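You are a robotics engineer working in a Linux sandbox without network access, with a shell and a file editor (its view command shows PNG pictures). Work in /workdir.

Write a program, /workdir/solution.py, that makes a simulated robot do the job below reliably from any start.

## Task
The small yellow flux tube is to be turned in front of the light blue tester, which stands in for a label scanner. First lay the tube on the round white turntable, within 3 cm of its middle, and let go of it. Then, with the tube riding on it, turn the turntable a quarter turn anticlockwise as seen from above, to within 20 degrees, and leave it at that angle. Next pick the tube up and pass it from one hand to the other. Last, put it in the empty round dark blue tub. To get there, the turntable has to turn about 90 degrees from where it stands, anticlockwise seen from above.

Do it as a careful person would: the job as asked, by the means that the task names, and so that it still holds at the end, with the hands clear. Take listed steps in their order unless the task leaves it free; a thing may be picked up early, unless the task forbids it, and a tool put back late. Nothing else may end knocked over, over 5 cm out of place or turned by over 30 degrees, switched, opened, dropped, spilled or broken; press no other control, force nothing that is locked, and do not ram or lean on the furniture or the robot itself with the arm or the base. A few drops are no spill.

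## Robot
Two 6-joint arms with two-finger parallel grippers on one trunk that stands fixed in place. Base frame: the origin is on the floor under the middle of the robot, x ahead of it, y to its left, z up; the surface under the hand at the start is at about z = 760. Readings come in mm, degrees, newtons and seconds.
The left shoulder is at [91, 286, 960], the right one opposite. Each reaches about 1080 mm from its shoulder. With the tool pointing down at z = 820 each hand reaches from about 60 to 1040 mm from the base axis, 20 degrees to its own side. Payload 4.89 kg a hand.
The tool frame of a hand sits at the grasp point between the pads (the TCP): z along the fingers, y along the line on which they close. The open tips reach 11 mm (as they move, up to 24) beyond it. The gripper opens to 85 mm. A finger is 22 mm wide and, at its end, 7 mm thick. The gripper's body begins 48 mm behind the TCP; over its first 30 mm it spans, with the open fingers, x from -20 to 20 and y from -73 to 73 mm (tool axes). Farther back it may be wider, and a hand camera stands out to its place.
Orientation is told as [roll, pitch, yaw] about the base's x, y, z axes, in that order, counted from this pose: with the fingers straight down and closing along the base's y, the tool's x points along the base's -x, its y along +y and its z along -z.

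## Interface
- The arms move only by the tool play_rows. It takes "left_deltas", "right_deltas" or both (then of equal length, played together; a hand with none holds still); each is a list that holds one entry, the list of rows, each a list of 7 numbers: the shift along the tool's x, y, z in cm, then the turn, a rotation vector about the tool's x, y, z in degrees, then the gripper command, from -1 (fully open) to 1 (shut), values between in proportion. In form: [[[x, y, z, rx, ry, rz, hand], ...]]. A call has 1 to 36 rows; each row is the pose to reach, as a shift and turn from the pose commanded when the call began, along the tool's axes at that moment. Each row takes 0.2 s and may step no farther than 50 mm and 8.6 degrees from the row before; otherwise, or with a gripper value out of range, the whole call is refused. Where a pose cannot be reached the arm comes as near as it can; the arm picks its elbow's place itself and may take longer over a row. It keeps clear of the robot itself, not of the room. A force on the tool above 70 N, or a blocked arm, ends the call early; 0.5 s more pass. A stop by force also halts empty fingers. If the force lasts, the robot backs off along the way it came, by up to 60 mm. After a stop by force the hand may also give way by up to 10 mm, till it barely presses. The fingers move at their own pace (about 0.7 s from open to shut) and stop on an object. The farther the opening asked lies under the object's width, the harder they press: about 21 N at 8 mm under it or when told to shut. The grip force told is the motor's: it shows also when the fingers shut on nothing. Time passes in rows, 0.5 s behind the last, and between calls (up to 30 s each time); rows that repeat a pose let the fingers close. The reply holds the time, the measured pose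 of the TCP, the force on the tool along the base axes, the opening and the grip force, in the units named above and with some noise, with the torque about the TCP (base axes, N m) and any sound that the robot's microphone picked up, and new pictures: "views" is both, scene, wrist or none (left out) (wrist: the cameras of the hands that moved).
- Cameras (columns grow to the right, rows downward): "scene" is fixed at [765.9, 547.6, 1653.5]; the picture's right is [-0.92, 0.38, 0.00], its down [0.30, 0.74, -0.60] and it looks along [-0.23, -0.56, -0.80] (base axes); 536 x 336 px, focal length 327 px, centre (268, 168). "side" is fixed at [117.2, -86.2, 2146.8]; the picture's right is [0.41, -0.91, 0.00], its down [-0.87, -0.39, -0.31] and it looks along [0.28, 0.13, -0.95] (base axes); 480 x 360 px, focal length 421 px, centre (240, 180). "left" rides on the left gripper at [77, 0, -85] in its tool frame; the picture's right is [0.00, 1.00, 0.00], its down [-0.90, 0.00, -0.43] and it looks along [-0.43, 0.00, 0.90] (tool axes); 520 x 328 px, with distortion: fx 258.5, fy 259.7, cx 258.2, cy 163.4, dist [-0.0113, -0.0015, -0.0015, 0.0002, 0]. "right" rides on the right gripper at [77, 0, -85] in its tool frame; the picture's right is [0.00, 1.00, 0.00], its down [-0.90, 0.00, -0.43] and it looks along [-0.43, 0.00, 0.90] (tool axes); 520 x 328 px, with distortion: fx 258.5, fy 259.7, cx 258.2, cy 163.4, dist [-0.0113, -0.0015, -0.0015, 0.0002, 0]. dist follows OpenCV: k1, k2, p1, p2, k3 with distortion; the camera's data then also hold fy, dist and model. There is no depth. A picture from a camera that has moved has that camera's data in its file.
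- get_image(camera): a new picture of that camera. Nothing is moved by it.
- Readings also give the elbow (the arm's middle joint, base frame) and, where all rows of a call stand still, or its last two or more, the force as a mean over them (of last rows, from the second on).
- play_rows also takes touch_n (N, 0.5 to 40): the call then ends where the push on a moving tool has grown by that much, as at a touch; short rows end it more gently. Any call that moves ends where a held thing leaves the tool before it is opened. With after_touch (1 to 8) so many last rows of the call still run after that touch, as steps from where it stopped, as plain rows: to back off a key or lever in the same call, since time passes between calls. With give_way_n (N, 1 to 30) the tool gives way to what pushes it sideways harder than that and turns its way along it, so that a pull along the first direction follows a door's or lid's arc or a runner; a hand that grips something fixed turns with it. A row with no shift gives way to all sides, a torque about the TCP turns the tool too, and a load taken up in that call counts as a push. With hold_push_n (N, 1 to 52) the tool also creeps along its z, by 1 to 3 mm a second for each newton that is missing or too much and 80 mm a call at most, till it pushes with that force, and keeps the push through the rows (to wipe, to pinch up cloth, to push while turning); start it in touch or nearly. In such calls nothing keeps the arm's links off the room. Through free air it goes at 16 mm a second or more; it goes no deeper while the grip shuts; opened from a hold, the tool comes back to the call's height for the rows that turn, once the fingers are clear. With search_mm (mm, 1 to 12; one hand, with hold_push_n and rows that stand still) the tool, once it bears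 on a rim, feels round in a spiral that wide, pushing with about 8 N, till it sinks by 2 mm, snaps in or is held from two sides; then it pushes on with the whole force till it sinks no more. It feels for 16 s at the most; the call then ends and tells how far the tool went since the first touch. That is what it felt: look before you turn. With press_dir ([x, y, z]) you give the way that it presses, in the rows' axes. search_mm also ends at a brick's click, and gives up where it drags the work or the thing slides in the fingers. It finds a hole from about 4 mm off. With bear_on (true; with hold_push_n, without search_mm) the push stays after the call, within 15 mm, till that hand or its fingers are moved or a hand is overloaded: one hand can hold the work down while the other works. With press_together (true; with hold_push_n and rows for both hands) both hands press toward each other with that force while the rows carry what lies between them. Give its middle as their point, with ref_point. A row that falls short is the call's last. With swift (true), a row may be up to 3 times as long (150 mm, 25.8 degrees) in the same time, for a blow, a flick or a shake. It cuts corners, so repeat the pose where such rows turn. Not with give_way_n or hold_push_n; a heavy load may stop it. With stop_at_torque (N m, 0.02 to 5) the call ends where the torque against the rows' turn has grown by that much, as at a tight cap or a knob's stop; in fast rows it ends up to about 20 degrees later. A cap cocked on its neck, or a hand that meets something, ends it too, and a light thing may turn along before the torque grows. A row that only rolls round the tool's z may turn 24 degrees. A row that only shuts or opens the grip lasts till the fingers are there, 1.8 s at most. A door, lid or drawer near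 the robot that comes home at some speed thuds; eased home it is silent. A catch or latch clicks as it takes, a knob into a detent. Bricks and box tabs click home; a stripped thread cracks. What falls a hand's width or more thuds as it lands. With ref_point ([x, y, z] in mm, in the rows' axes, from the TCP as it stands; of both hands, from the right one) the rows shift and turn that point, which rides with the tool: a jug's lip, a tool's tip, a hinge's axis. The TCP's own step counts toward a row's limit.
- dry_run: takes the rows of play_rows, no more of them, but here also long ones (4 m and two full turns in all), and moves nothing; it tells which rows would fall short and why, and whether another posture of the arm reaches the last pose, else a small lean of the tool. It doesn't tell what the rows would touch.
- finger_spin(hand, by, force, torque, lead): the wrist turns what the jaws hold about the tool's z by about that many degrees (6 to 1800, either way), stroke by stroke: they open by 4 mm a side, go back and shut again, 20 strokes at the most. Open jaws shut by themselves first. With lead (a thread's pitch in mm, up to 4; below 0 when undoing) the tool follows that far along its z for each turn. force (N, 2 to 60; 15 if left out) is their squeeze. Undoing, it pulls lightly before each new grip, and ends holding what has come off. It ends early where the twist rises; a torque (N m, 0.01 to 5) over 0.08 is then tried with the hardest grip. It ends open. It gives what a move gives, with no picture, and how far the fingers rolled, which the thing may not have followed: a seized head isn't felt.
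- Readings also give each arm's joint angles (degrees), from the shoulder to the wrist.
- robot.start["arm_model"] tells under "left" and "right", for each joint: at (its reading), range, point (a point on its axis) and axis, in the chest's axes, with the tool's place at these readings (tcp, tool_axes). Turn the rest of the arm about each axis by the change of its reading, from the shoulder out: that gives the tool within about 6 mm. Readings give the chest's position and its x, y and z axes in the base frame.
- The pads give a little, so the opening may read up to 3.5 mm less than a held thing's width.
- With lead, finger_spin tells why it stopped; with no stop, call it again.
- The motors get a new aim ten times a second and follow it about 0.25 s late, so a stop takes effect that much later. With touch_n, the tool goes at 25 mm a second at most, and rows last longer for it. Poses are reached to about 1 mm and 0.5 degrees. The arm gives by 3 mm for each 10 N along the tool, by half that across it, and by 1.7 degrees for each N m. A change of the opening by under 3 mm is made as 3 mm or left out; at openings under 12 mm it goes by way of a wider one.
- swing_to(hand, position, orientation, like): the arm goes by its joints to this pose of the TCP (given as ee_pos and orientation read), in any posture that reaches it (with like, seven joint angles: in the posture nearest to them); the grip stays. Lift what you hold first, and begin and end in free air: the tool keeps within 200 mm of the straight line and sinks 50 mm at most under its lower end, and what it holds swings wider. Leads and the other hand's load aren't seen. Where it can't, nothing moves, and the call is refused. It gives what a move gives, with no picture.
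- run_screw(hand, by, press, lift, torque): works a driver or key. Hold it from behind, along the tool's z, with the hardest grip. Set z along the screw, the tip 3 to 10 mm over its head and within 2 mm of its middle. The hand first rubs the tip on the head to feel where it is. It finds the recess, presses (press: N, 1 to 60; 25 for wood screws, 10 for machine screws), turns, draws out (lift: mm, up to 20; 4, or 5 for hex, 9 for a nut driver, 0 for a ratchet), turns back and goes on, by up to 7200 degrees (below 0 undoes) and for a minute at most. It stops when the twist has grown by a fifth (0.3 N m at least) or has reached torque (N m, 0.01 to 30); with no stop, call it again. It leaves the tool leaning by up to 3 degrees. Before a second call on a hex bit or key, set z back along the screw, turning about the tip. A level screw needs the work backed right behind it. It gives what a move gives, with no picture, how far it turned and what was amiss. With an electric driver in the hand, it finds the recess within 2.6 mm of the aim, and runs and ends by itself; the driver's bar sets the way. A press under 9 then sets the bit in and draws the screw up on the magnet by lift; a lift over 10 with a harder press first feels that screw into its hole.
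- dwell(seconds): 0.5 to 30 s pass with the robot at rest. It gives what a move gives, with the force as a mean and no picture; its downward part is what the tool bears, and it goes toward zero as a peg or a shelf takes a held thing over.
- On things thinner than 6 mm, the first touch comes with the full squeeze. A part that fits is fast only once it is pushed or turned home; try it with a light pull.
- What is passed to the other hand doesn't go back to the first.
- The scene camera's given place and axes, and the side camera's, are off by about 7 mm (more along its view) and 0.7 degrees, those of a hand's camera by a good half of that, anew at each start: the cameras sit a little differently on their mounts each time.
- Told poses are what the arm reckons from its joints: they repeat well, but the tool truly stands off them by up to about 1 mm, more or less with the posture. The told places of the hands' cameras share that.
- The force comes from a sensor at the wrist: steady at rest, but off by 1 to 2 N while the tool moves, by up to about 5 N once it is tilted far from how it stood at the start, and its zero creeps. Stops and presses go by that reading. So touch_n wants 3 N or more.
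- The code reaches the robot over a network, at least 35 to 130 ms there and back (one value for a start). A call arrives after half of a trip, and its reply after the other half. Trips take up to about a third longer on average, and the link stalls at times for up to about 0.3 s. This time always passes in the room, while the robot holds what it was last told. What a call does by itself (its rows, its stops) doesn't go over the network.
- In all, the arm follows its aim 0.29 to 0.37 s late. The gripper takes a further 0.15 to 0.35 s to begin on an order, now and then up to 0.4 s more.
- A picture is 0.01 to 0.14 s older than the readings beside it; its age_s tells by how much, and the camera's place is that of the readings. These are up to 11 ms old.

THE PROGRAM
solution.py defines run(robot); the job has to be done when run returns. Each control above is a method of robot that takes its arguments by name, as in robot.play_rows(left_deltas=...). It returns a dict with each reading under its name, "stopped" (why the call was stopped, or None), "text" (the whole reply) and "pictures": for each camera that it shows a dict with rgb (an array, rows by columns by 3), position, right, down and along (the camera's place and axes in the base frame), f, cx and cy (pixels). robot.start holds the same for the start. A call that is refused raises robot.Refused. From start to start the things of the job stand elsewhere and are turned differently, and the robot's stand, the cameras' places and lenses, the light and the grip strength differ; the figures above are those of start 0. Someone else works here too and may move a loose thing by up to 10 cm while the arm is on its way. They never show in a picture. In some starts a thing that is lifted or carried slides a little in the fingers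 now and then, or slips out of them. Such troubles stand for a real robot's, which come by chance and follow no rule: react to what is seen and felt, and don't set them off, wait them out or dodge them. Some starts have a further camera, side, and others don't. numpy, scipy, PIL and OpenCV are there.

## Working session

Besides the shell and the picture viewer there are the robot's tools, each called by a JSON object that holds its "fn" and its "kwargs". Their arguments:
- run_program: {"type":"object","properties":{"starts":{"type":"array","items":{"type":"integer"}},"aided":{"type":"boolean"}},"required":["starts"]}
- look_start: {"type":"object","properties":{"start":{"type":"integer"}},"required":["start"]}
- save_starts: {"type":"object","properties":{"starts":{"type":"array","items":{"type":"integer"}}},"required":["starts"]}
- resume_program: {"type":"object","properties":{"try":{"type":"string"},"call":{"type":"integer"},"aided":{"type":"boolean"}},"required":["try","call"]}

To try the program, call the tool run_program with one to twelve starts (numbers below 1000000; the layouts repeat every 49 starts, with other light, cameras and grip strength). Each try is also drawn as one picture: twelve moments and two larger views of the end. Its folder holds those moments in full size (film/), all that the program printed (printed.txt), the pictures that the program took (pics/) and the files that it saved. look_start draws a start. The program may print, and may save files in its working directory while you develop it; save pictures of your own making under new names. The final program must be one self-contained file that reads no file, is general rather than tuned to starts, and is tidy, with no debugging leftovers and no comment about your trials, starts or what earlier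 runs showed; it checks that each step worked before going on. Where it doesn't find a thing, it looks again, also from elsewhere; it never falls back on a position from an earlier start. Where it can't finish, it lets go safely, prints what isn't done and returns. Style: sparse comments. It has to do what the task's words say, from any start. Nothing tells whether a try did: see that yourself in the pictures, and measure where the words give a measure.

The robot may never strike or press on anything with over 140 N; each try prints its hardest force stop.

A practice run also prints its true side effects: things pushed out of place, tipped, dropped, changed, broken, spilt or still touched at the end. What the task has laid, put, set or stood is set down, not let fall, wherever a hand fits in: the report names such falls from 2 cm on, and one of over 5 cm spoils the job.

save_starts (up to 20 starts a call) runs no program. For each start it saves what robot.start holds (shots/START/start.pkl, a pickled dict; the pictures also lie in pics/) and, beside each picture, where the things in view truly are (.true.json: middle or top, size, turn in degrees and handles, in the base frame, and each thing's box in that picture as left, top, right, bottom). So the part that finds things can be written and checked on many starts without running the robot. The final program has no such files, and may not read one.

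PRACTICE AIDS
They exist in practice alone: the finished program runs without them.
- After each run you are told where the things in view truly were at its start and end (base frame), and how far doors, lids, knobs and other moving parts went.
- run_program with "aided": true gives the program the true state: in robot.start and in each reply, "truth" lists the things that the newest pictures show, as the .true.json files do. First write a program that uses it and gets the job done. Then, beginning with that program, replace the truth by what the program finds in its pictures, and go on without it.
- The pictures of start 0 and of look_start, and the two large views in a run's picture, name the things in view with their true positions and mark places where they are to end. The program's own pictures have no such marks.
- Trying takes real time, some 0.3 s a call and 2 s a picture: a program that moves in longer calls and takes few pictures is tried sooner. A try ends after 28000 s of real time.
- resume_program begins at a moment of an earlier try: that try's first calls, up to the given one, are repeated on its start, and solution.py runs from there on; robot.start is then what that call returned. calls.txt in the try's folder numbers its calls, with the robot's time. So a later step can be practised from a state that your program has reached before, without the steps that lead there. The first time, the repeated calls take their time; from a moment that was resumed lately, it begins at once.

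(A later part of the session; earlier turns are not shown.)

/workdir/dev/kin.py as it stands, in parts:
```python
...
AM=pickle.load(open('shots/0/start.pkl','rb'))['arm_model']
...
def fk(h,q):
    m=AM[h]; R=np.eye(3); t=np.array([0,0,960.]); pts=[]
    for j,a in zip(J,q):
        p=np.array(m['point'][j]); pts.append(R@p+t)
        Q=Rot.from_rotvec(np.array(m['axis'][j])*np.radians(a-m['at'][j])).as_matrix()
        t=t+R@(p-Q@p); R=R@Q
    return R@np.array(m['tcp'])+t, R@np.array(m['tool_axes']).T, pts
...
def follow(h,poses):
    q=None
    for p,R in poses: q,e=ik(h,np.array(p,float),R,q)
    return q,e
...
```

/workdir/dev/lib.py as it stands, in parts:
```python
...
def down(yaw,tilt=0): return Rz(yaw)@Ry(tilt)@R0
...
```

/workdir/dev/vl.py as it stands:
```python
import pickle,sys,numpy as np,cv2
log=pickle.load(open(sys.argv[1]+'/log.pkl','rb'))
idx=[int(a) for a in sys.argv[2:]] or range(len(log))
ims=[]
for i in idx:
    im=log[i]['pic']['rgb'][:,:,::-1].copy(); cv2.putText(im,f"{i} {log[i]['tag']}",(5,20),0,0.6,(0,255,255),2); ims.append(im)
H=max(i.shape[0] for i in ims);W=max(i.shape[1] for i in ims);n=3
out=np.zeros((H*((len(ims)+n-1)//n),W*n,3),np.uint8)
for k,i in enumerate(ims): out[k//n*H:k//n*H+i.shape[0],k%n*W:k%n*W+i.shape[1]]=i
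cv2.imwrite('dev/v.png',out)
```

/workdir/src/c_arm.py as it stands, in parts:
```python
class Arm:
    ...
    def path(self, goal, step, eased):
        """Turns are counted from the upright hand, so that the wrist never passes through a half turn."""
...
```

```bash
cd /workdir && cut -c1-260 runs/012_start53/out.txt | tail -62; ls runs/012_start53 runs/012_start53/film; python3 dev/vl.py runs/012_start53 9 10 11 12 13 14 15 16 17
```

```text
move left P[766.8,161.9,986.2][180,0,85] -> None t=68.7 at[767.0, 161.6, 986.9] op=0.0 g=15.5 F=[0.4, -0.6, -0.1] 
move left P[766.8,161.9,953.2][180,0,85] 25 -> None t=70.2 at[766.7, 161.5, 953.1] op=0.0 g=14.9 F=[0.7, 0.6, 0.4] 
feel left P[766.8,161.9,919.2][180,0,85] -> True t=73.1 at[767.0, 161.6, 936.0] op=0.0 g=15.7 F=[0.3, 0.3, 1.0] stopped in row 11 (left hand): the force on the tool changed by as much as was asked; the commanded pose now lies on the row's line, as far along as
move left P[692.8,101.0,975.8][180,0,175] 20 -> None t=82.0 at[692.7, 101.0, 972.2] op=0.0 g=15.6 F=[-0.4, 0.6, -0.5] 
drag_plate  90.00 -> None plate=P[760.9,94.1,911.2][0,0,0] tube=P[761.9,95.0,919.8][-3,-1,-13] tub=P[397.3,-99.6,759.0][0,0,0] turned=0.0 shift=[-0.5, 4.8, 4.3]
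move left P[692.7,100.9,996.2][180,0,175] -> None t=83.4 at[692.9, 101.3, 996.5] op=40.0 g=0.2 F=[0.2, 0.4, -0.9] 
move left P[760.9,94.1,1001.2][180,0,75] -> None t=88.1 at[760.9, 93.9, 1001.2] op=40.0 g=0.0 F=[0.0, 0.6, -0.1] 
  [pic 10 call 40] left tube=[754.0, 97.0, 919.0],75.0,0 able=[757.0, 92.0, 906.0],88.9,  tub=[424.0, -92.0, 803.0],146.0,0
  best [0.82, 0.18, 0.1] least 0.45 -> P[754.3,95.0,911.5][0,0,0]
  best [1.0] least 0.6 -> P[754.2,96.5,918.4][0,0,75]
tube_on_plate  -> 1.56 plate=P[754.3,95.0,911.5][0,0,0] tube=P[754.2,96.5,918.4][0,0,75] tub=P[397.3,-99.6,759.0][0,0,0] turned=0.0 shift=[-0.5, 4.8, 4.3]
turn  -> None plate=P[754.3,95.0,911.5][0,0,0] tube=P[754.2,96.5,918.4][0,0,75] tub=P[397.3,-99.6,759.0][0,0,0] turned=88.5 shift=[-0.5, 4.8, 4.3]
move left P[754.2,96.5,998.4][180,0,75] -> None t=90.1 at[753.8, 96.8, 998.2] op=40.0 g=0.1 F=[0.5, 0.6, 0.0] 
  [pic 11 call 42] left tube=[754.0, 97.0, 919.0],75.0,0 able=[757.0, 92.0, 906.0],88.9,  tub=[424.0, -92.0, 803.0],146.0,0
  best [1.0] least 0.75 -> P[753.8,96.2,917.4][0,1,76]
move left P[757.3,109.8,996.5][180,0,76] -> None t=91.9 at[757.2, 108.9, 996.9] op=40.0 g=0.0 F=[-0.1, -0.6, 0.1] 
move left P[757.3,109.8,982.0][180,0,76] 30 -> None t=93.2 at[757.5, 110.2, 981.5] op=40.0 g=0.0 F=[0.3, 0.8, 0.9] 
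  [pic 12 call 45] left tube=[754.0, 97.0, 919.0],75.0,0 able=[757.0, 92.0, 906.0],88.9,  tub=[424.0, -92.0, 803.0],146.0,0
  best [1.0] least 0.7 -> P[753.9,96.5,918.1][0,1,76]
approach  left  -> P[757.4,110.0,932.7][180,0,76] plate=P[754.3,95.0,911.5][0,0,0] tube=P[753.9,96.5,918.1][0,1,76] tub=P[397.3,-99.6,759.0][0,0,0] turned=88.5 shift=[-0.5, 4.8, 4.3]
feel left P[757.4,110.0,960.7][180,0,76] 5.00 6.00 -> False t=95.5 at[757.6, 110.2, 961.2] op=40.0 g=0.1 F=[0.0, 0.6, 1.1] 
feel left P[757.4,110.0,917.7][180,0,76] -> True t=99.4 at[757.8, 110.0, 934.6] op=40.0 g=0.1 F=[0.3, 0.1, 1.3] stopped in row 16 (left hand): the force on the tool changed by as much as was asked; the commanded pose now lies on the row's line, as far along as
move left P[757.8,110.0,938.6][-180,0,76] -> None t=100.8 at[757.9, 110.3, 938.6] op=40.0 g=0.1 F=[0.5, 1.0, -0.1] 
grip left 0 -> None t=102.7 at[757.8, 110.4, 938.5] op=16.9 g=23.0 F=[0.1, 0.3, -0.2] 
  [pic 13 call 50] left tube=[754.0, 97.0, 919.0],75.0,0 able=[757.0, 92.0, 906.0],88.9,  tub=[424.0, -92.0, 803.0],146.0,0
  best [0.96] least 0.55 -> P[753.2,94.0,914.7][-1,4,75]
see_held left P[-14.3,-0.4,20.5][180,-1,0] -> P[-17.0,-0.6,23.8][180,-4,1] 
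calibrate left [-17.0, -0.0, 18.6] -> None [-0.5, 5.3, -0.9]
move left P[757.4,110.5,996.5][180,0,76] -> None t=104.3 at[757.1, 110.3, 996.8] op=16.9 g=23.2 F=[0.4, 0.1, -0.6] 
move left P[754.3,95.0,1001.5][180,25,75] -> None t=106.5 at[754.6, 94.2, 1001.3] op=16.9 g=23.5 F=[-0.5, 1.6, -1.6] 
  [pic 14 call 53] left tube=[749.0, 74.0, 989.0],75.0,25 able=[757.0, 92.0, 906.0],88.9,  tub=[424.0, -92.0, 803.0],146.0,0
  best [0.92] least 0.55 -> P[748.1,68.9,989.2][0,31,74]
see_held left P[-17.0,0.0,18.6][180,-4,1] -> P[-18.6,0.4,22.0][180,-6,1] 
move right P[637.4,-49.0,1072.9][118,13,142] -> None t=110.2 at[637.4, -49.1, 1072.9] op=33.8 g=0.0 F=[-1.8, 2.3, -2.7] 
move right P[702.9,17.0,1024.2][118,13,142] 25 -> None t=112.6 at[703.6, 17.3, 1024.5] op=33.8 g=0.1 F=[-2.6, 2.0, -2.4] 
  [pic 15 call 56] left tube=[749.0, 74.0, 989.0],75.0,25 able=[757.0, 92.0, 906.0],88.9,  tub=[424.0, -92.0, 803.0],146.0,0
  best [0.9] least 0.55 -> P[747.9,67.8,988.4][0,32,74]
see_held left P[-18.6,0.4,22.0][180,-6,1] -> P[-19.2,0.5,23.2][-180,-7,1] 
feel right P[731.0,45.2,1003.3][118,13,142] 4 5 -> False t=116.1 at[731.1, 44.9, 1003.7] op=33.8 g=0.0 F=[-2.0, 2.3, -1.7] 
grip right 0 -> None t=117.7 at[731.2, 44.8, 1004.1] op=8.3 g=22.8 F=[-1.0, 2.5, -0.7] 
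grip left 45.00 -> None t=119.5 at[754.6, 94.6, 1001.3] op=44.6 g=0.0 F=[-0.5, 0.3, -1.1] 
move left P[767.5,142.9,1031.3][-180,25,75] 25 -> None t=121.2 at[767.3, 143.0, 1031.3] op=44.6 g=0.0 F=[-0.3, 0.3, -0.9] 
move left P[520.0,400.0,1100.0][180,0,180] -> None t=126.4 at[520.2, 400.5, 1099.6] op=44.6 g=0.0 F=[0.2, 0.1, -0.3] 
move right P[397.3,-99.6,990.0][180,0,180] -> None t=129.9 at[396.8, -99.2, 989.1] op=8.3 g=22.8 F=[-0.7, 0.5, 0.1] 
  [pic 16 call 63] right tube=[390.0, -96.0, 952.0],-179.0,90 able=[757.0, 92.0, 906.0],88.9,  tub=[424.0, -92.0, 803.0],146.0,0
  best [0.57, 0.09, 0.19, 0.57, 0.11, 0.14] least 0.33 -> P[420.8,-93.5,759.3][0,0,0]
  [pic 17 call 64] right tube=[390.0, -96.0, 952.0],-179.0,90 able=[757.0, 92.0, 906.0],88.9,  tub=[424.0, -92.0, 803.0],146.0,0
  best [0.9] least 0.55 -> P[386.0,-96.4,951.3][91,64,-178]
see_held right P[4.1,0.4,31.9][-88,-65,-3] -> P[10.9,2.7,37.8][-89,-64,-2] 
move right P[420.8,-93.5,935.0][180,0,180] 30 -> None t=132.4 at[420.5, -93.4, 935.3] op=8.3 g=22.5 F=[-0.5, -0.1, 0.0] 
  [pic 18 call 66] right tube=[413.0, -90.0, 898.0],-178.0,90 able=[757.0, 92.0, 906.0],88.9,  tub=[424.0, -92.0, 803.0],146.0,0
  best [0.52, 0.14, 0.11, 0.53, 0.14, 0.13] least 0.3 -> P[419.7,-92.9,760.6][0,0,0]
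feel right P[419.7,-92.9,850.0][180,0,180] 5.00 6.00 -> False t=137.4 at[419.9, -93.5, 850.0] op=8.3 g=23.0 F=[-0.5, -0.4, 0.5] 
feel right P[419.7,-92.9,825.0][180,0,180] -> True t=141.4 at[420.3, -92.8, 833.4] op=8.3 g=22.3 F=[-0.4, -0.3, 0.0] 
grip right 20 -> None t=143.0 at[420.3, -92.8, 833.4] op=20.5 g=0.0 F=[-0.8, -0.4, 0.1] 
move right P[420.3,-92.8,873.4][-180,0,-180] 8 -> None t=145.5 at[419.6, -92.8, 873.2] op=20.5 g=0.1 F=[-0.4, 0.2, -0.8] 
move right P[419.4,-92.8,996.5][-180,0,-180] -> None t=147.5 at[420.0, -92.3, 996.5] op=20.5 g=0.1 F=[-0.3, 0.5, -1.3] 
move right P[464.7,-92.9,1000.6][180,0,180] -> None t=148.8 at[464.6, -92.7, 1000.3] op=20.5 g=0.1 F=[0.0, 0.5, -0.9] 
  [pic 19 call 74] right tube=[428.0, -91.0, 769.0],-178.0,169 able=[757.0, 92.0, 906.0],88.9,  tub=[425.0, -92.0, 803.0],146.0,0
  best [0.99, 0.09, 0.08, 0.16, 0.99, 0.13] least 0.3 -> P[419.8,-94.5,764.9][0,0,0]
in_tub  -> True plate=P[754.3,95.0,911.5][0,0,0] tube=P[748.1,68.9,918.5][0,0,74] tub=P[419.8,-94.5,764.9][0,0,0] turned=88.5 shift=[-0.5, 5.3, -0.9]
move right P[480.0,-230.0,1100.0][180,0,180] -> None t=151.7 at[480.2, -229.8, 1100.5] op=20.5 g=0.1 F=[-0.5, 0.4, -0.8] 
runs/012_start53:
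calls.txt
film
film.png
log.pkl
out.txt
pics
printed.txt
solution.py

runs/012_start53/film:
00_0s.png
01_14s.png
02_25s.png
03_36s.png
04_48s.png
05_61s.png
06_80s.png
07_93s.png
08_106s.png
09_119s.png
10_137s.png
11_152s.png
```

View /workdir/dev/v.png

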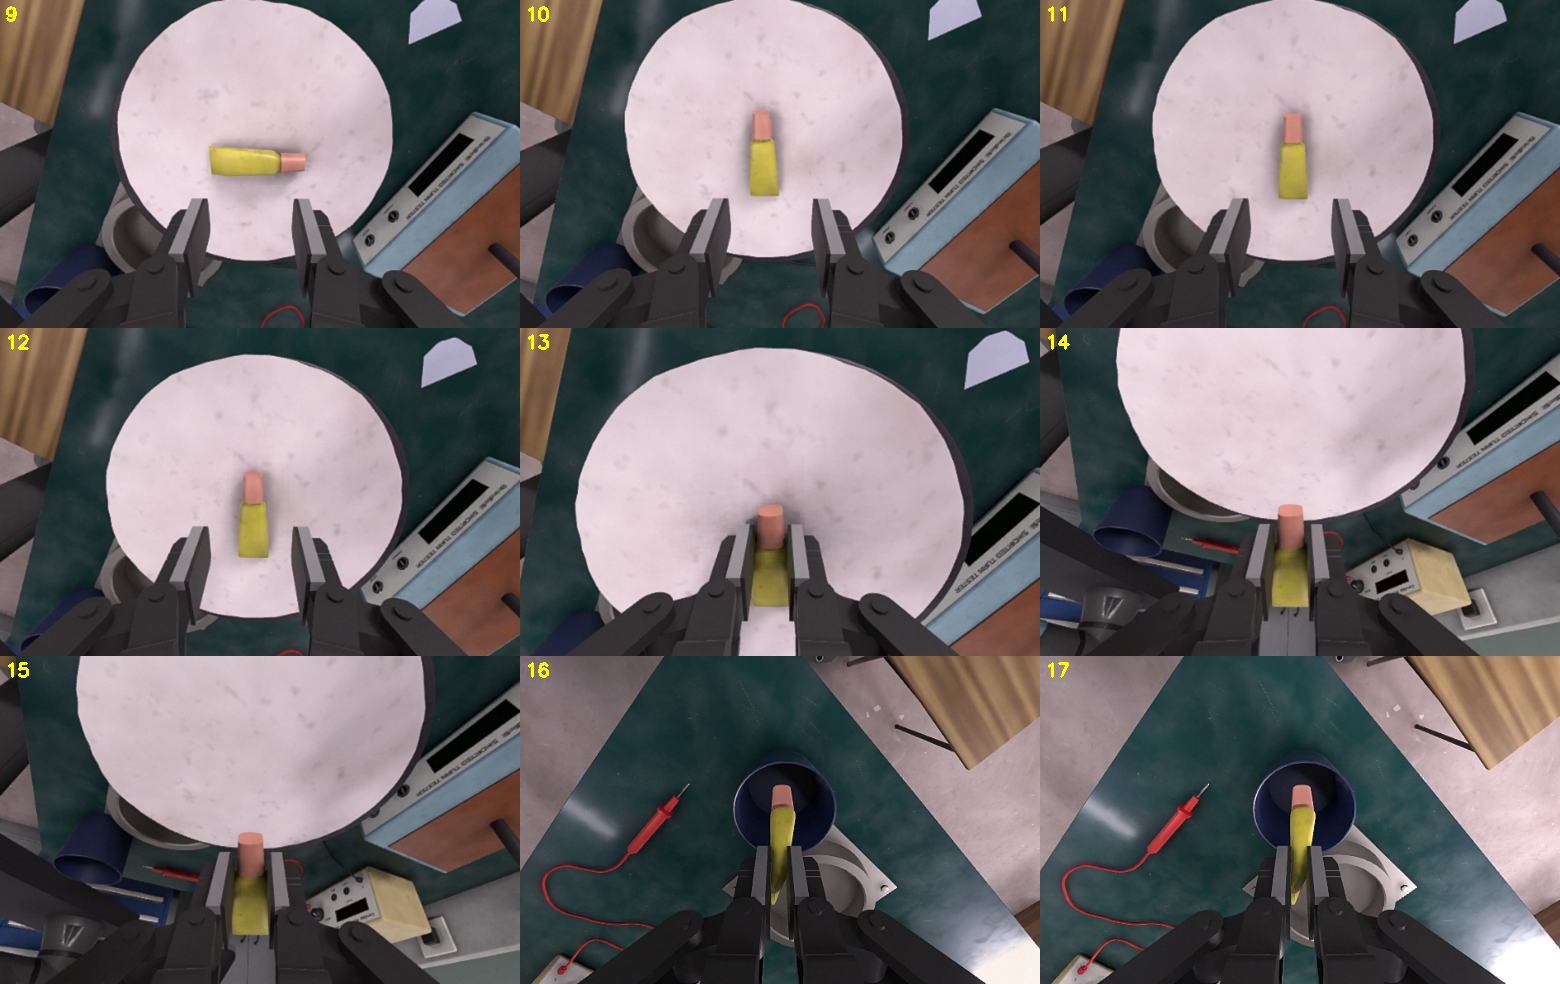

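{"fn": "run_program", "kwargs": {"starts": [61,62,63,64,65,66,67,68,69,70,71,72]}}

```text
start 61: the program ran to its end; ended at 143 s after 71 calls; force stops 0; side effects: none; picture: runs/013_start61/film.png
truly, at the start (base frame, mm): yellow flux tube middle [915.0, 252.0, 767.0], turned -45.0 degrees; turntable plate top [792.0, 57.0, 912.0], turned -135.0 degrees; turntable middle [792.0, 57.0, 906.0], turned to 0.0 degrees (shut 0.0, open 360.0); dark blue tub middle [424.0, -99.0, 803.0], turned 152.0 degrees; turntable base middle [792.0, 57.0, 895.0], turned -135.0 degrees
truly, at the end (base frame, mm): yellow flux tube middle [421.0, -87.0, 769.0], turned -170.0 degrees; turntable plate top [792.0, 57.0, 912.0], turned -46.0 degrees; turntable middle [792.0, 57.0, 906.0], turned to 88.6 degrees (shut 0.0, open 360.0); dark blue tub middle [425.0, -99.0, 803.0], turned 151.0 degrees; red test probe middle [503.0, -290.0, 769.0], turned 135.0 degrees; probe lead middle [683.0, -410.0, 764.0]
truly, parts that move: turntable turns from 0 (shut) to 360 (open) degrees: 0 at the start, -0.1 to 88.6 on the way, 88.6 at the end; coil tester power key slides from 0 (shut) to 2 (open) mm: -0 at the start, -0 to -0 on the way, -0 at the end; coil tester test key slides from 0 (shut) to 2 (open) mm: -0 at the start, -0 to -0 on the way, -0 at the end
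Done: the turntable was turned by 89 degrees and the tube is in the tub.

start 62: the program ran to its end; ended at 156 s after 77 calls; force stops 0; side effects: none; picture: runs/013_start62/film.png
truly, at the start (base frame, mm): yellow flux tube middle [815.0, 356.0, 767.0], turned -45.0 degrees; turntable plate top [792.0, 127.0, 912.0], turned -135.0 degrees; turntable middle [792.0, 127.0, 906.0], turned to 0.0 degrees (shut 0.0, open 360.0); dark blue tub middle [407.0, -93.0, 803.0], turned -76.0 degrees; red test probe middle [503.0, -219.0, 769.0], turned 135.0 degrees
truly, at the end (base frame, mm): yellow flux tube middle [415.0, -84.0, 774.0], turned 154.0 degrees; turntable plate top [792.0, 127.0, 912.0], turned -47.0 degrees; turntable middle [792.0, 127.0, 906.0], turned to 87.7 degrees (shut 0.0, open 360.0); dark blue tub middle [408.0, -93.0, 803.0], turned -76.0 degrees; red test probe middle [503.0, -219.0, 769.0], turned 135.0 degrees; probe lead middle [683.0, -339.0, 764.0]; turntable base middle [792.0, 127.0, 895.0], turned -135.0 degrees
truly, parts that move: turntable turns from 0 (shut) to 360 (open) degrees: 0 at the start, -0.1 to 87.7 on the way, 87.7 at the end; coil tester power key slides from 0 (shut) to 2 (open) mm: -0 at the start, -0 to -0 on the way, -0 at the end; coil tester test key slides from 0 (shut) to 2 (open) mm: -0 at the start, -0 to -0 on the way, -0 at the end
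Done: the turntable was turned by 88 degrees and the tube is in the tub.

start 63: the program ran to its end; ended at 146 s after 75 calls; force stops 0; side effects: none; picture: runs/013_start63/film.png
truly, at the start (base frame, mm): yellow flux tube middle [771.0, 347.0, 767.0], turned -45.0 degrees; turntable plate top [757.0, 92.0, 912.0], turned -135.0 degrees; turntable middle [757.0, 92.0, 906.0], turned to 0.0 degrees (shut 0.0, open 360.0); dark blue tub middle [414.0, -79.0, 803.0], turned -136.0 degrees; red test probe middle [467.0, -254.0, 769.0], turned 135.0 degrees; earth lead middle [764.0, -217.0, 766.0]; unwound stator core middle [757.0, 92.0, 825.0], turned -135.0 degrees
truly, at the end (base frame, mm): yellow flux tube middle [419.0, -67.0, 771.0], turned 153.0 degrees; turntable plate top [757.0, 92.0, 912.0], turned -47.0 degrees; turntable middle [757.0, 92.0, 906.0], turned to 88.1 degrees (shut 0.0, open 360.0); dark blue tub middle [415.0, -79.0, 803.0], turned -136.0 degrees; red test probe middle [467.0, -254.0, 769.0], turned 135.0 degrees; probe lead middle [648.0, -374.0, 764.0]; turntable base middle [757.0, 92.0, 895.0], turned -135.0 degrees; earth lead middle [764.0, -217.0, 766.0]; test voltage dial middle [757.0, -438.0, 820.0], turned to 0.0 degrees (shut 0.0, open 100.0)
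truly, parts that move: turntable turns from 0 (shut) to 360 (open) degrees: 0 at the start, -0.1 to 88.1 on the way, 88.1 at the end; test voltage dial turns from 0 (shut) to 100 (open) degrees: 0 at the start, 0 to 0 on the way, 0 at the end; coil tester power key slides from 0 (shut) to 2 (open) mm: -0 at the start, -0 to -0 on the way, -0 at the end; coil tester test key slides from 0 (shut) to 2 (open) mm: -0 at the start, -0 to -0 on the way, -0 at the end
Done: the turntable was turned by 87 degrees and the tube is in the tub.

start 64: the program ran to its end; ended at 34 s after 16 calls; force stops 0; side effects: none; picture: runs/013_start64/film.png
truly, at the start (base frame, mm): yellow flux tube middle [926.0, 219.0, 767.0], turned -45.0 degrees; turntable plate top [792.0, 57.0, 912.0], turned -135.0 degrees; turntable middle [792.0, 57.0, 906.0], turned to 0.0 degrees (shut 0.0, open 360.0); dark blue tub middle [390.0, -141.0, 803.0], turned -104.0 degrees; turntable base middle [792.0, 57.0, 895.0], turned -135.0 degrees; red test probe middle [503.0, -290.0, 769.0], turned 135.0 degrees; unwound stator core middle [792.0, 57.0, 825.0], turned -135.0 degrees; earth lead middle [800.0, -252.0, 766.0]
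truly, at the end (base frame, mm): yellow flux tube middle [926.0, 219.0, 767.0], turned -45.0 degrees; turntable plate top [792.0, 57.0, 912.0], turned -135.0 degrees; turntable middle [792.0, 57.0, 906.0], turned to 0.0 degrees (shut 0.0, open 360.0); dark blue tub middle [390.0, -141.0, 803.0], turned -104.0 degrees; red test probe middle [503.0, -290.0, 769.0], turned 135.0 degrees; probe lead middle [683.0, -409.0, 764.0]
truly, parts that move: turntable turns from 0 (shut) to 360 (open) degrees: 0 at the start, 0 to 0 on the way, 0 at the end; coil tester power key slides from 0 (shut) to 2 (open) mm: -0 at the start, -0 to -0 on the way, -0 at the end; coil tester test key slides from 0 (shut) to 2 (open) mm: -0 at the start, -0 to -0 on the way, -0 at the end
Trying again: the left arm can't reach [ 924.  217. 1002.].
Not done: lay the tube on it; turn it a quarter; pass the tube to the other hand; put the tube in the tub (the left arm can't reach [ 915.  217. 1061.]).

start 65: the program ran to its end; ended at 159 s after 86 calls; force stops 0; side effects: none; picture: runs/013_start65/film.png
truly, at the start (base frame, mm): yellow flux tube middle [795.0, 341.0, 767.0], turned -45.0 degrees; turntable plate top [792.0, 127.0, 912.0], turned -135.0 degrees; turntable middle [792.0, 127.0, 906.0], turned to 0.0 degrees (shut 0.0, open 360.0); dark blue tub middle [477.0, -67.0, 803.0], turned 119.0 degrees; red test probe middle [503.0, -219.0, 769.0], turned 135.0 degrees; unwound stator core middle [792.0, 127.0, 825.0], turned -135.0 degrees; earth lead middle [800.0, -182.0, 766.0]; probe lead middle [683.0, -339.0, 764.0]
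truly, at the end (base frame, mm): yellow flux tube middle [482.0, -52.0, 771.0], turned 156.0 degrees; turntable plate top [792.0, 127.0, 912.0], turned -47.0 degrees; turntable middle [792.0, 127.0, 906.0], turned to 88.2 degrees (shut 0.0, open 360.0); dark blue tub middle [478.0, -67.0, 803.0], turned 119.0 degrees; red test probe middle [503.0, -219.0, 769.0], turned 135.0 degrees; probe lead middle [683.0, -339.0, 764.0]; turntable base middle [792.0, 127.0, 895.0], turned -135.0 degrees
truly, parts that move: turntable turns from 0 (shut) to 360 (open) degrees: 0 at the start, -0.1 to 88.2 on the way, 88.2 at the end; coil tester power key slides from 0 (shut) to 2 (open) mm: -0 at the start, -0 to -0 on the way, -0 at the end; coil tester test key slides from 0 (shut) to 2 (open) mm: -0 at the start, -0 to -0 on the way, -0 at the end
Trying again: the tube slipped out of the left hand.
Done: the turntable was turned by 88 degrees and the tube is in the tub.

start 66: the program ran to its end; ended at 144 s after 71 calls; force stops 0; side effects: none; picture: runs/013_start66/film.png
truly, at the start (base frame, mm): yellow flux tube middle [812.0, 299.0, 767.0], turned -45.0 degrees; turntable plate top [757.0, 92.0, 912.0], turned -135.0 degrees; turntable middle [757.0, 92.0, 906.0], turned to 0.0 degrees (shut 0.0, open 360.0); dark blue tub middle [400.0, -113.0, 803.0], turned -145.0 degrees; unwound stator core middle [757.0, 92.0, 825.0], turned -135.0 degrees; red test probe middle [467.0, -254.0, 769.0], turned 135.0 degrees; earth lead middle [764.0, -217.0, 766.0]; coil tester test key middle [871.0, -118.0, 796.0], slid to -0.0 (shut 0.0, open 2.0)
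truly, at the end (base frame, mm): yellow flux tube middle [401.0, -107.0, 769.0], turned 173.0 degrees; turntable plate top [757.0, 92.0, 912.0], turned -49.0 degrees; turntable middle [757.0, 92.0, 906.0], turned to 86.1 degrees (shut 0.0, open 360.0); dark blue tub middle [401.0, -113.0, 803.0], turned -145.0 degrees; red test probe middle [467.0, -254.0, 769.0], turned 135.0 degrees; probe lead middle [648.0, -374.0, 764.0]; turntable base middle [757.0, 92.0, 895.0], turned -135.0 degrees; earth lead middle [764.0, -217.0, 766.0]; test voltage dial middle [757.0, -438.0, 820.0], turned to 0.0 degrees (shut 0.0, open 100.0)
truly, parts that move: turntable turns from 0 (shut) to 360 (open) degrees: 0 at the start, -0.2 to 86.1 on the way, 86.1 at the end; coil tester test key slides from 0 (shut) to 2 (open) mm: -0 at the start, -0 to -0 on the way, -0 at the end; test voltage dial turns from 0 (shut) to 100 (open) degrees: 0 at the start, 0 to 0 on the way, 0 at the end; coil tester power key slides from 0 (shut) to 2 (open) mm: -0 at the start, -0 to -0 on the way, -0 at the end
Done: the turntable was turned by 86 degrees and the tube is in the tub.

start 67: the program ran to its end; ended at 32 s after 16 calls; force stops 0; side effects: none; picture: runs/013_start67/film.png
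truly, at the start (base frame, mm): yellow flux tube middle [950.0, 278.0, 767.0], turned -45.0 degrees; turntable plate top [827.0, 92.0, 912.0], turned -135.0 degrees; turntable middle [827.0, 92.0, 906.0], turned to 0.0 degrees (shut 0.0, open 360.0); dark blue tub middle [431.0, -78.0, 803.0], turned 160.0 degrees; red test probe middle [538.0, -254.0, 769.0], turned 135.0 degrees; turntable base middle [827.0, 92.0, 895.0], turned -135.0 degrees; unwound stator core middle [827.0, 92.0, 825.0], turned -135.0 degrees; probe lead middle [719.0, -374.0, 764.0]; earth lead middle [835.0, -217.0, 766.0]
truly, at the end (base frame, mm): yellow flux tube middle [950.0, 278.0, 767.0], turned -45.0 degrees; turntable plate top [827.0, 92.0, 912.0], turned -135.0 degrees; turntable middle [827.0, 92.0, 906.0], turned to 0.0 degrees (shut 0.0, open 360.0); dark blue tub middle [431.0, -78.0, 803.0], turned 160.0 degrees; red test probe middle [538.0, -254.0, 769.0], turned 135.0 degrees; probe lead middle [719.0, -374.0, 764.0]
truly, parts that move: turntable turns from 0 (shut) to 360 (open) degrees: 0 at the start, 0 to 0 on the way, 0 at the end; coil tester power key slides from 0 (shut) to 2 (open) mm: -0 at the start, -0 to -0 on the way, -0 at the end; coil tester test key slides from 0 (shut) to 2 (open) mm: -0 at the start, -0 to -0 on the way, -0 at the end
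Trying again: the left arm can't reach [949. 279. 992.].
Not done: lay the tube on it; turn it a quarter; pass the tube to the other hand; put the tube in the tub (the left arm can't reach [ 929.  271. 1050.]).

start 68: the program ran to its end; ended at 140 s after 71 calls; force stops 0; side effects: none; picture: runs/013_start68/film.png
truly, at the start (base frame, mm): yellow flux tube middle [839.0, 300.0, 767.0], turned -45.0 degrees; turntable plate top [721.0, 127.0, 912.0], turned -135.0 degrees; turntable middle [721.0, 127.0, 906.0], turned to 0.0 degrees (shut 0.0, open 360.0); dark blue tub middle [380.0, -57.0, 803.0], turned 25.0 degrees; red test probe middle [432.0, -219.0, 769.0], turned 135.0 degrees
truly, at the end (base frame, mm): yellow flux tube middle [378.0, -43.0, 769.0], turned -176.0 degrees; turntable plate top [721.0, 127.0, 912.0], turned -47.0 degrees; turntable middle [721.0, 127.0, 906.0], turned to 87.6 degrees (shut 0.0, open 360.0); dark blue tub middle [380.0, -57.0, 803.0], turned 24.0 degrees; red test probe middle [432.0, -219.0, 769.0], turned 135.0 degrees; probe lead middle [612.0, -339.0, 764.0]; turntable base middle [721.0, 127.0, 895.0], turned -135.0 degrees; test voltage dial middle [721.0, -403.0, 820.0], turned to 0.0 degrees (shut 0.0, open 100.0); earth lead middle [729.0, -182.0, 766.0]; unwound stator core middle [721.0, 127.0, 825.0], turned -135.0 degrees; high voltage key middle [767.0, -371.0, 797.0], slid to -0.0 (shut 0.0, open 2.0)
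truly, parts that move: turntable turns from 0 (shut) to 360 (open) degrees: 0 at the start, -0.2 to 87.6 on the way, 87.6 at the end; test voltage dial turns from 0 (shut) to 100 (open) degrees: 0 at the start, 0 to 0 on the way, 0 at the end; high voltage key slides from 0 (shut) to 2 (open) mm: -0 at the start, -0 to -0 on the way, -0 at the end; coil tester power key slides from 0 (shut) to 2 (open) mm: -0 at the start, -0 to -0 on the way, -0 at the end; coil tester test key slides from 0 (shut) to 2 (open) mm: -0 at the start, -0 to -0 on the way, -0 at the end
Done: the turntable was turned by 87 degrees and the tube is in the tub.

start 69: the program ran to its end; ended at 137 s after 71 calls; force stops 0; side effects: none; picture: runs/013_start69/film.png
truly, at the start (base frame, mm): yellow flux tube middle [732.0, 409.0, 767.0], turned -45.0 degrees; turntable plate top [721.0, 127.0, 912.0], turned -135.0 degrees; turntable middle [721.0, 127.0, 906.0], turned to 0.0 degrees (shut 0.0, open 360.0); dark blue tub middle [383.0, -49.0, 803.0], turned -48.0 degrees; turntable base middle [721.0, 127.0, 895.0], turned -135.0 degrees; red test probe middle [432.0, -219.0, 769.0], turned 135.0 degrees; unwound stator core middle [721.0, 127.0, 825.0], turned -135.0 degrees
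truly, at the end (base frame, mm): yellow flux tube middle [377.0, -43.0, 769.0], turned -163.0 degrees; turntable plate top [721.0, 127.0, 912.0], turned -46.0 degrees; turntable middle [721.0, 127.0, 906.0], turned to 88.7 degrees (shut 0.0, open 360.0); dark blue tub middle [383.0, -49.0, 803.0], turned -47.0 degrees; red test probe middle [432.0, -219.0, 769.0], turned 135.0 degrees; probe lead middle [612.0, -339.0, 764.0]; turntable base middle [721.0, 127.0, 895.0], turned -135.0 degrees; test voltage dial middle [721.0, -403.0, 820.0], turned to 0.0 degrees (shut 0.0, open 100.0); earth lead middle [729.0, -182.0, 766.0]; unwound stator core middle [721.0, 127.0, 825.0], turned -135.0 degrees; high voltage key middle [767.0, -371.0, 797.0], slid to -0.0 (shut 0.0, open 2.0)
truly, parts that move: turntable turns from 0 (shut) to 360 (open) degrees: 0 at the start, -0.1 to 88.7 on the way, 88.7 at the end; test voltage dial turns from 0 (shut) to 100 (open) degrees: 0 at the start, 0 to 0 on the way, 0 at the end; coil tester power key slides from 0 (shut) to 2 (open) mm: -0 at the start, -0 to -0 on the way, -0 at the end; coil tester test key slides from 0 (shut) to 2 (open) mm: -0 at the start, -0 to -0 on the way, -0 at the end; high voltage key slides from 0 (shut) to 2 (open) mm: -0 at the start, -0 to -0 on the way, -0 at the end
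Done: the turntable was turned by 88 degrees and the tube is in the tub.

start 70: the program ran to its end; ended at 139 s after 71 calls; force stops 0; side effects: none; picture: runs/013_start70/film.png
truly, at the start (base frame, mm): yellow flux tube middle [851.0, 319.0, 767.0], turned -45.0 degrees; turntable plate top [757.0, 92.0, 912.0], turned -135.0 degrees; turntable middle [757.0, 92.0, 906.0], turned to 0.0 degrees (shut 0.0, open 360.0); dark blue tub middle [368.0, -80.0, 803.0], turned -11.0 degrees; red test probe middle [467.0, -254.0, 769.0], turned 135.0 degrees; unwound stator core middle [757.0, 92.0, 825.0], turned -135.0 degrees
truly, at the end (base frame, mm): yellow flux tube middle [373.0, -74.0, 769.0], turned 156.0 degrees; turntable plate top [757.0, 92.0, 912.0], turned -48.0 degrees; turntable middle [757.0, 92.0, 906.0], turned to 87.3 degrees (shut 0.0, open 360.0); dark blue tub middle [369.0, -80.0, 803.0], turned -11.0 degrees; red test probe middle [467.0, -254.0, 769.0], turned 135.0 degrees; probe lead middle [648.0, -374.0, 764.0]; turntable base middle [757.0, 92.0, 895.0], turned -135.0 degrees; earth lead middle [764.0, -217.0, 766.0]; test voltage dial middle [757.0, -439.0, 820.0], turned to 0.0 degrees (shut 0.0, open 100.0)
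truly, parts that move: turntable turns from 0 (shut) to 360 (open) degrees: 0 at the start, 0 to 87.3 on the way, 87.3 at the end; test voltage dial turns from 0 (shut) to 100 (open) degrees: 0 at the start, 0 to 0 on the way, 0 at the end; coil tester power key slides from 0 (shut) to 2 (open) mm: -0 at the start, -0 to -0 on the way, -0 at the end; coil tester test key slides from 0 (shut) to 2 (open) mm: -0 at the start, -0 to -0 on the way, -0 at the end
Done: the turntable was turned by 87 degrees and the tube is in the tub.

start 71: the program ran to its end; ended at 34 s after 16 calls; force stops 0; side effects: none; picture: runs/013_start71/film.png
truly, at the start (base frame, mm): yellow flux tube middle [940.0, 304.0, 767.0], turned -45.0 degrees; turntable plate top [792.0, 127.0, 912.0], turned -135.0 degrees; turntable middle [792.0, 127.0, 906.0], turned to 0.0 degrees (shut 0.0, open 360.0); dark blue tub middle [394.0, -78.0, 803.0], turned -62.0 degrees; red test probe middle [503.0, -219.0, 769.0], turned 135.0 degrees; earth lead middle [800.0, -182.0, 766.0]; probe lead middle [683.0, -339.0, 764.0]; unwound stator core middle [792.0, 127.0, 825.0], turned -135.0 degrees; coil tester test key middle [906.0, -83.0, 796.0], slid to -0.0 (shut 0.0, open 2.0)
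truly, at the end (base frame, mm): yellow flux tube middle [940.0, 304.0, 767.0], turned -45.0 degrees; turntable plate top [792.0, 127.0, 912.0], turned -135.0 degrees; turntable middle [792.0, 127.0, 906.0], turned to 0.0 degrees (shut 0.0, open 360.0); dark blue tub middle [394.0, -78.0, 803.0], turned -62.0 degrees; red test probe middle [503.0, -219.0, 769.0], turned 135.0 degrees; probe lead middle [683.0, -339.0, 764.0]; turntable base middle [792.0, 127.0, 895.0], turned -135.0 degrees
truly, parts that move: turntable turns from 0 (shut) to 360 (open) degrees: 0 at the start, 0 to 0 on the way, 0 at the end; coil tester test key slides from 0 (shut) to 2 (open) mm: -0 at the start, -0 to -0 on the way, -0 at the end; coil tester power key slides from 0 (shut) to 2 (open) mm: -0 at the start, -0 to -0 on the way, -0 at the end
Trying again: the left arm can't reach [ 939.  303. 1001.].
Not done: lay the tube on it; turn it a quarter; pass the tube to the other hand; put the tube in the tub (the left arm can't reach [ 931.  302. 1060.]).

start 72: the program ran to its end; ended at 148 s after 77 calls; force stops 0; side effects: none; picture: runs/013_start72/film.png
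truly, at the start (base frame, mm): yellow flux tube middle [829.0, 345.0, 767.0], turned -45.0 degrees; turntable plate top [792.0, 127.0, 912.0], turned -135.0 degrees; turntable middle [792.0, 127.0, 906.0], turned to 0.0 degrees (shut 0.0, open 360.0); dark blue tub middle [409.0, -93.0, 803.0], turned -7.0 degrees; red test probe middle [503.0, -219.0, 769.0], turned 135.0 degrees; turntable base middle [792.0, 127.0, 895.0], turned -135.0 degrees; probe lead middle [683.0, -339.0, 764.0]; earth lead middle [800.0, -182.0, 766.0]; unwound stator core middle [792.0, 127.0, 825.0], turned -135.0 degrees
truly, at the end (base frame, mm): yellow flux tube middle [409.0, -80.0, 769.0], turned 170.0 degrees; turntable plate top [792.0, 127.0, 912.0], turned -46.0 degrees; turntable middle [792.0, 127.0, 906.0], turned to 89.2 degrees (shut 0.0, open 360.0); dark blue tub middle [409.0, -93.0, 803.0], turned -7.0 degrees; red test probe middle [503.0, -219.0, 769.0], turned 135.0 degrees; probe lead middle [683.0, -339.0, 764.0]; turntable base middle [792.0, 127.0, 895.0], turned -135.0 degrees
truly, parts that move: turntable turns from 0 (shut) to 360 (open) degrees: 0 at the start, -0.1 to 89.2 on the way, 89.2 at the end; coil tester power key slides from 0 (shut) to 2 (open) mm: -0 at the start, -0 to -0 on the way, -0 at the end; coil tester test key slides from 0 (shut) to 2 (open) mm: -0 at the start, -0 to -0 on the way, -0 at the end
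Done: the turntable was turned by 89 degrees and the tube is in the tub.
```

```bash
cd /workdir && for s in 64 67 71; do cut -c1-220 runs/013_start$s/out.txt | tail -9; done; python3 dev/sum.py 'runs/013*' 2>&1 | cut -c1-330; cat dev/kin.py; tail -5 runs/013_start64/calls.txt | cut -c1-600
```

```text
move left P[874.1,214.2,1002.3][180,0,135] -> None t=21.1 at[874.3, 214.2, 1001.6] op=39.5 g=0.1 F=[-0.2, -0.1, 0.0] 
  [pic 3 call 9] left 
  best [1.0] least 0.75 -> P[924.2,217.0,773.6][2,0,-45]
move left P[924.2,217.0,1002.3][180,0,135] !! Trouble("the left arm can't reach [ 924.  217. 1002.]")
approach  left  !! Trouble("the left arm can't reach [ 924.  217. 1002.]")
move right P[479.8,-229.8,1159.7][-180,0,-180] 20 -> None t=25.7 at[479.4, -229.9, 1160.2] op=85.1 g=0.0 F=[-0.3, 0.5, -0.3] 
move left P[914.6,217.1,1061.3][180,0,135] 20 !! Trouble("the left arm can't reach [ 915.  217. 1061.]")
move right P[480.0,-230.0,1100.0][180,0,180] -> None t=29.5 at[480.8, -230.4, 1100.2] op=85.1 g=0.1 F=[-0.2, -0.3, -0.4] 
move left P[520.0,400.0,1100.0][180,0,180] -> None t=33.5 at[521.0, 401.5, 1099.5] op=39.5 g=0.0 F=[0.5, 0.3, -0.6] 
move left P[866.4,243.6,991.7][-180,0,134] -> None t=20.5 at[866.9, 243.4, 991.2] op=40.4 g=0.2 F=[0.0, 0.2, 0.0] 
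  [pic 3 call 9] left 
  best [1.0] least 0.75 -> P[948.6,278.7,766.2][0,0,-44]
move left P[948.6,278.7,991.7][180,0,136] !! Trouble("the left arm can't reach [949. 279. 992.]")
approach  left  !! Trouble("the left arm can't reach [949. 279. 992.]")
move right P[480.2,-230.1,1159.9][180,0,180] 20 -> None t=25.3 at[480.2, -230.0, 1159.8] op=85.2 g=0.0 F=[0.0, -0.1, -0.7] 
move left P[928.5,271.3,1050.3][180,0,135] 20 !! Trouble("the left arm can't reach [ 929.  271. 1050.]")
move right P[480.0,-230.0,1100.0][180,0,180] -> None t=28.6 at[480.1, -230.0, 1100.4] op=85.2 g=0.2 F=[0.2, 0.6, -0.1] 
move left P[520.0,400.0,1100.0][180,0,180] -> None t=32.5 at[519.4, 398.8, 1099.9] op=40.4 g=0.0 F=[-0.1, 0.2, -0.5] 
move left P[856.9,275.1,1001.0][180,0,134] -> None t=21.0 at[856.7, 275.2, 1000.5] op=40.2 g=0.1 F=[-0.1, -0.2, 0.5] 
  [pic 3 call 9] left 
  best [1.0] least 0.75 -> P[939.1,303.4,773.5][3,0,-44]
move left P[939.1,303.4,1001.0][180,0,136] !! Trouble("the left arm can't reach [ 939.  303. 1001.]")
approach  left  !! Trouble("the left arm can't reach [ 939.  303. 1001.]")
move right P[480.2,-229.7,1160.4][180,0,180] 20 -> None t=25.9 at[480.2, -229.6, 1160.0] op=85.0 g=0.1 F=[0.0, -0.1, -0.6] 
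move left P[930.7,302.2,1059.9][180,0,136] 20 !! Trouble("the left arm can't reach [ 931.  302. 1060.]")
move right P[480.0,-230.0,1100.0][180,0,180] -> None t=29.8 at[479.5, -230.5, 1099.8] op=85.0 g=0.0 F=[-0.2, 0.2, -0.2] 
move left P[520.0,400.0,1100.0][180,0,180] -> None t=33.8 at[519.7, 398.3, 1099.4] op=40.2 g=0.0 F=[0.8, 0.0, 0.0] 
013_start61 mv5 drag90 l[-2,0,4]p-2 r[4,0,4]p0 tubT830.1 op=20.0 tubmv1 | 0.45:0.71 0.75:1 0.7:0.99 0.55:0.82 0.6:1 0.33:0.71 0.3:0.63
013_start62 mv59 drag90 l[-3,0,5]p-3 r[1,7,6]p0 tubT833.0 op=19.5 tubmv1 | 0.45:0.8 0.75:1 0.7:0.53 0.55:0.9 0.6:0.99 0.33:0.7 0.3:0.61
013_start63 mv53 drag90 r[2,-2,4]p0 tubT832.3 op=20.3 tubmv6 | 0.45:0.71 0.75:0.93 0.7:0.72 0.55:0.82 0.6:0.9 0.33:0.63 0.3:0.54
Traceback (most recent call last):
  File "/workdir/dev/sum.py", line 11, in <module>
    d=np.linalg.norm((P(l.split('tube=')[1])[0]-t0[0])[:2]); t0=None; o.append(f'mv{d:.0f}')
                        ~~~~~~~~~~~~~~~~^^^
IndexError: list index out of range
import sys;sys.path.insert(0,'dev')
from lib import *
from scipy.optimize import least_squares
AM=pickle.load(open('shots/0/start.pkl','rb'))['arm_model']
J=[0,1,3,4,5,6]
def fk(h,q):
    m=AM[h]; R=np.eye(3); t=np.array([0,0,960.]); pts=[]
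    for j,a in zip(J,q):
        p=np.array(m['point'][j]); pts.append(R@p+t)
        Q=Rot.from_rotvec(np.array(m['axis'][j])*np.radians(a-m['at'][j])).as_matrix()
        t=t+R@(p-Q@p); R=R@Q
    return R@np.array(m['tcp'])+t, R@np.array(m['tool_axes']).T, pts
def ik(h,p,R,q0=None):
    if q0 is None: q0=np.array(AM[h]['at'])[J]
    def f(q):
        a,A,_=fk(h,q); return np.r_[a-p,300*Rot.from_matrix(A.T@R).as_rotvec()]
    r=least_squares(f,q0); return r.x,np.abs(r.fun).max()
def follow(h,poses):
    q=None
    for p,R in poses: q,e=ik(h,np.array(p,float),R,q)
    return q,e
if __name__=='__main__':
  for tt in ([721,127],[827,92],[757,163],[792,57]):
    for yaw in (-70,-90,-110):
        H=np.array([*tt,1010.])
        ql,el=follow('left',[(H,down(yaw*k/4)) for k in range(5)])
        qr,er=follow('right',[(H+Rz(yaw)@[50,0,0],down(yaw*k/6,50*k/6)) for k in range(7)])
        print(tt,yaw,ql.round(),round(el,1),qr.round(),round(er,1),[p.round().tolist() for p in fk('right',qr)[2][3:]])
12 25.7 s play_rows
13 26.8 s play_rows
14 28.0 s play_rows
15 29.5 s play_rows
16 33.5 s play_rows
```

```bash
cd /workdir && cat > dev/t_reach.py <<'E'
import sys;sys.path.insert(0,'dev')
from kin import *
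for h in AM:
    print(h,{k:np.round(v,2).tolist() for k,v in AM[h].items()})
for p in ([874,214,1002],[900,217,1002],[914,217,1002],[924,217,1002],[914,217,1061],[929,271,992],[949,279,992],[949,279,900],[949,279,850],[949,279,790],[1000,279,790]):
    q,e=follow('left',[(np.array(AM['left']['tcp'])+[0,0,960]+(np.array(p)-np.array(AM['left']['tcp'])-[0,0,960])*k/4,down(-45*k/4)) for k in range(1,5)])
    print(p,q.round(),round(e,1),[x.round().tolist() for x in fk('left',q)[2]])
E
python3 dev/t_reach.py; python3 - <<'E'
import pickle
l=pickle.load(open('/workdir/runs/013_start67/log.pkl','rb'))
print(l[-1]['state'])
E
cat runs/013_start65/out.txt | cut -c1-200 | sed -n 18,50p
```

```text
{'stopped': None, 'time': 20.5, 'left_ee_pos': [866.9, 243.4, 991.2], 'left_orientation': [-0.3, -0.3, -46.3], 'left_contact_force': [0.0, 0.2, 0.0], 'left_moment': [-0.04, -0.01, 0.0], 'left_opening': 40.4, 'left_grip_force': 0.2, 'left_joint angles': [2.9, 49.4, 0.0, 41.2, 90.6, 89.6, -43.4], 'left_elbow': [382.1, 397.0, 1236.8], 'right_ee_pos': [480.2, -230.0, 1099.9], 'right_orientation': [0.0, 0.0, 0.0], 'right_contact_force': [-0.2, 0.1, -0.6], 'right_moment': [0.0, -0.01, 0.0], 'right_opening': 85.2, 'right_grip_force': 0.1, 'right_joint angles': [7.4, -6.6, 0.0, 102.5, 95.9, 90.0, 7.4], 'right_elbow': [11.0, -419.0, 1382.0], "left joints allow a turn about the tool's z of": [130.0, -210.0], 'chest position': [0.2, 0.1, 960.0], 'chest axes': [[1.0, 0.0, 0.0], [0.0, 1.0, 0.0], [0.0, 0.0, 1.0]]}
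move left P[793.6,343.0,991.9][180,0,136] -> None t=24.8 at[793.6, 343.6, 992.2] op=39.9 g=0.1 F=[-0.3, -0.1, 0.0] 
move left P[793.6,343.0,831.0][180,0,136] 30 -> None t=27.5 at[794.1, 342.2, 831.0] op=39.9 g=0.1 F=[-0.3, 0.0, 0.0] 
  [pic 4 call 12] left 
  best [1.0] least 0.7 -> P[795.5,342.8,764.0][0,1,-44]
approach  left  -> P[795.5,342.8,778.6][180,0,136] plate=P[796.6,131.9,906.9][0,0,0] tube=P[795.5,342.8,764.0][0,1,-44] tub=P[481.1,-69.1,759.4][0,0,0] turned=0.0 shift=[2.3, -1.3, 0.0]
feel left P[795.5,342.8,806.6][180,0,136] 5.00 6.00 -> False t=29.6 at[795.3, 342.5, 806.7] op=39.9 g=0.2 F=[-0.2, 0.3, -0.2] 
feel left P[795.5,342.8,763.6][180,0,136] -> True t=33.1 at[796.0, 342.8, 782.1] op=39.9 g=0.0 F=[-0.5, -0.4, 1.0] stopped in row 15 (left hand): the force on the tool changed by as much as was asked;
move left P[796.0,342.8,786.1][-180,0,136] -> None t=34.4 at[796.0, 342.8, 785.8] op=39.9 g=0.0 F=[-0.3, 0.2, -0.1] 
grip left 0 -> None t=36.0 at[796.0, 342.8, 785.8] op=18.6 g=43.8 F=[-0.5, 0.1, -0.2] 
  [pic 5 call 17] left 
  best [0.9] least 0.55 -> P[796.5,344.1,764.7][0,2,-47]
see_held left P[0.2,-0.3,21.8][-179,-1,-180] -> P[0.4,1.3,21.1][-180,-2,-178] 
calibrate left [0.4, 0.0, 18.4] -> None [2.3, -2.6, -2.6]
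  [call 18] STOP stopped in row 5 (left hand): the held thing left the tool; the commanded pose is now the measured one
move left P[797.3,342.1,991.9][-180,0,136] !! Trouble('the tube slipped out of the left hand')
move right P[479.5,-229.8,1160.0][-180,0,-180] 20 -> None t=40.6 at[479.5, -229.6, 1159.8] op=85.1 g=0.1 F=[0.3, 0.1, 0.2] 
move left P[796.3,342.8,1003.7][-180,0,136] 20 -> None t=42.5 at[796.1, 343.0, 1003.7] op=0.0 g=34.3 F=[-0.3, 0.6, -0.1] 
move right P[480.0,-230.0,1100.0][180,0,180] -> None t=43.8 at[479.9, -229.8, 1100.1] op=85.1 g=0.1 F=[0.1, 0.3, 0.3] 
move left P[795.5,342.8,991.9][180,0,136] -> None t=45.0 at[795.3, 341.9, 991.7] op=39.9 g=0.1 F=[-0.2, 0.1, 0.2] 
  [pic 6 call 24] left 
  best [1.0] least 0.75 -> P[779.9,357.8,767.4][0,0,-43]
move left P[779.9,357.8,991.9][-180,0,137] -> None t=46.8 at[780.0, 357.7, 992.0] op=39.9 g=0.1 F=[0.2, -0.1, 0.0] 
move left P[779.9,357.8,832.0][-180,0,137] 30 -> None t=49.2 at[779.7, 357.6, 832.1] op=39.9 g=0.2 F=[0.0, 0.2, 0.0] 
  [pic 7 call 27] left 
  best [1.0] least 0.7 -> P[781.3,358.2,766.9][0,1,-43]
approach  left  -> P[781.3,358.2,781.5][-180,0,137] plate=P[796.6,131.9,906.9][0,0,0] tube=P[781.3,358.2,766.9][0,1,-43] tub=P[481.1,-69.1,759.4][0,0,0] turned=0.0 shift=[2.3, -2.6, -2.6]
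feel left P[781.3,358.2,809.5][-180,0,137] 5.00 6.00 -> False t=51.6 at[780.9, 358.0, 808.9] op=39.9 g=0.1 F=[-0.1, 0.4, -0.2] 
feel left P[781.3,358.2,766.5][-180,0,137] -> True t=55.4 at[781.3, 358.4, 782.1] op=39.9 g=0.0 F=[-0.9, -0.1, 0.5] stopped in row 16 (left hand): the force on the tool changed by as much as was asked
move left P[781.3,358.4,786.1][180,0,137] -> None t=56.7 at[781.5, 358.4, 786.2] op=39.9 g=0.0 F=[-0.2, 0.3, -0.2] 
grip left 0 -> None t=58.3 at[781.5, 358.4, 786.1] op=18.6 g=43.9 F=[-0.4, 0.0, -0.3] 
  [pic 8 call 32] left 
  best [0.9] least 0.55 -> P[781.7,358.2,767.2][1,2,-43]
see_held left P[-0.1,-0.3,19.3][-180,-1,-180] -> P[-0.4,-0.1,18.9][-179,-1,-180] Traceback (most recent call last):
  File "/workdir/dev/t_reach.py", line 4, in <module>
    print(h,{k:np.round(v,2).tolist() for k,v in AM[h].items()})
               ~~~~~~~~^^^^^
    return _wrapfunc(a, 'round', decimals=decimals, out=out)
    return _wrapit(obj, method, *args, **kwds)
    result = getattr(arr, method)(*args, **kwds)
numpy._core._exceptions._UFuncOutputCastingError: Cannot cast ufunc 'multiply' output from dtype('float64') to dtype('bool') with casting rule 'same_kind'
```

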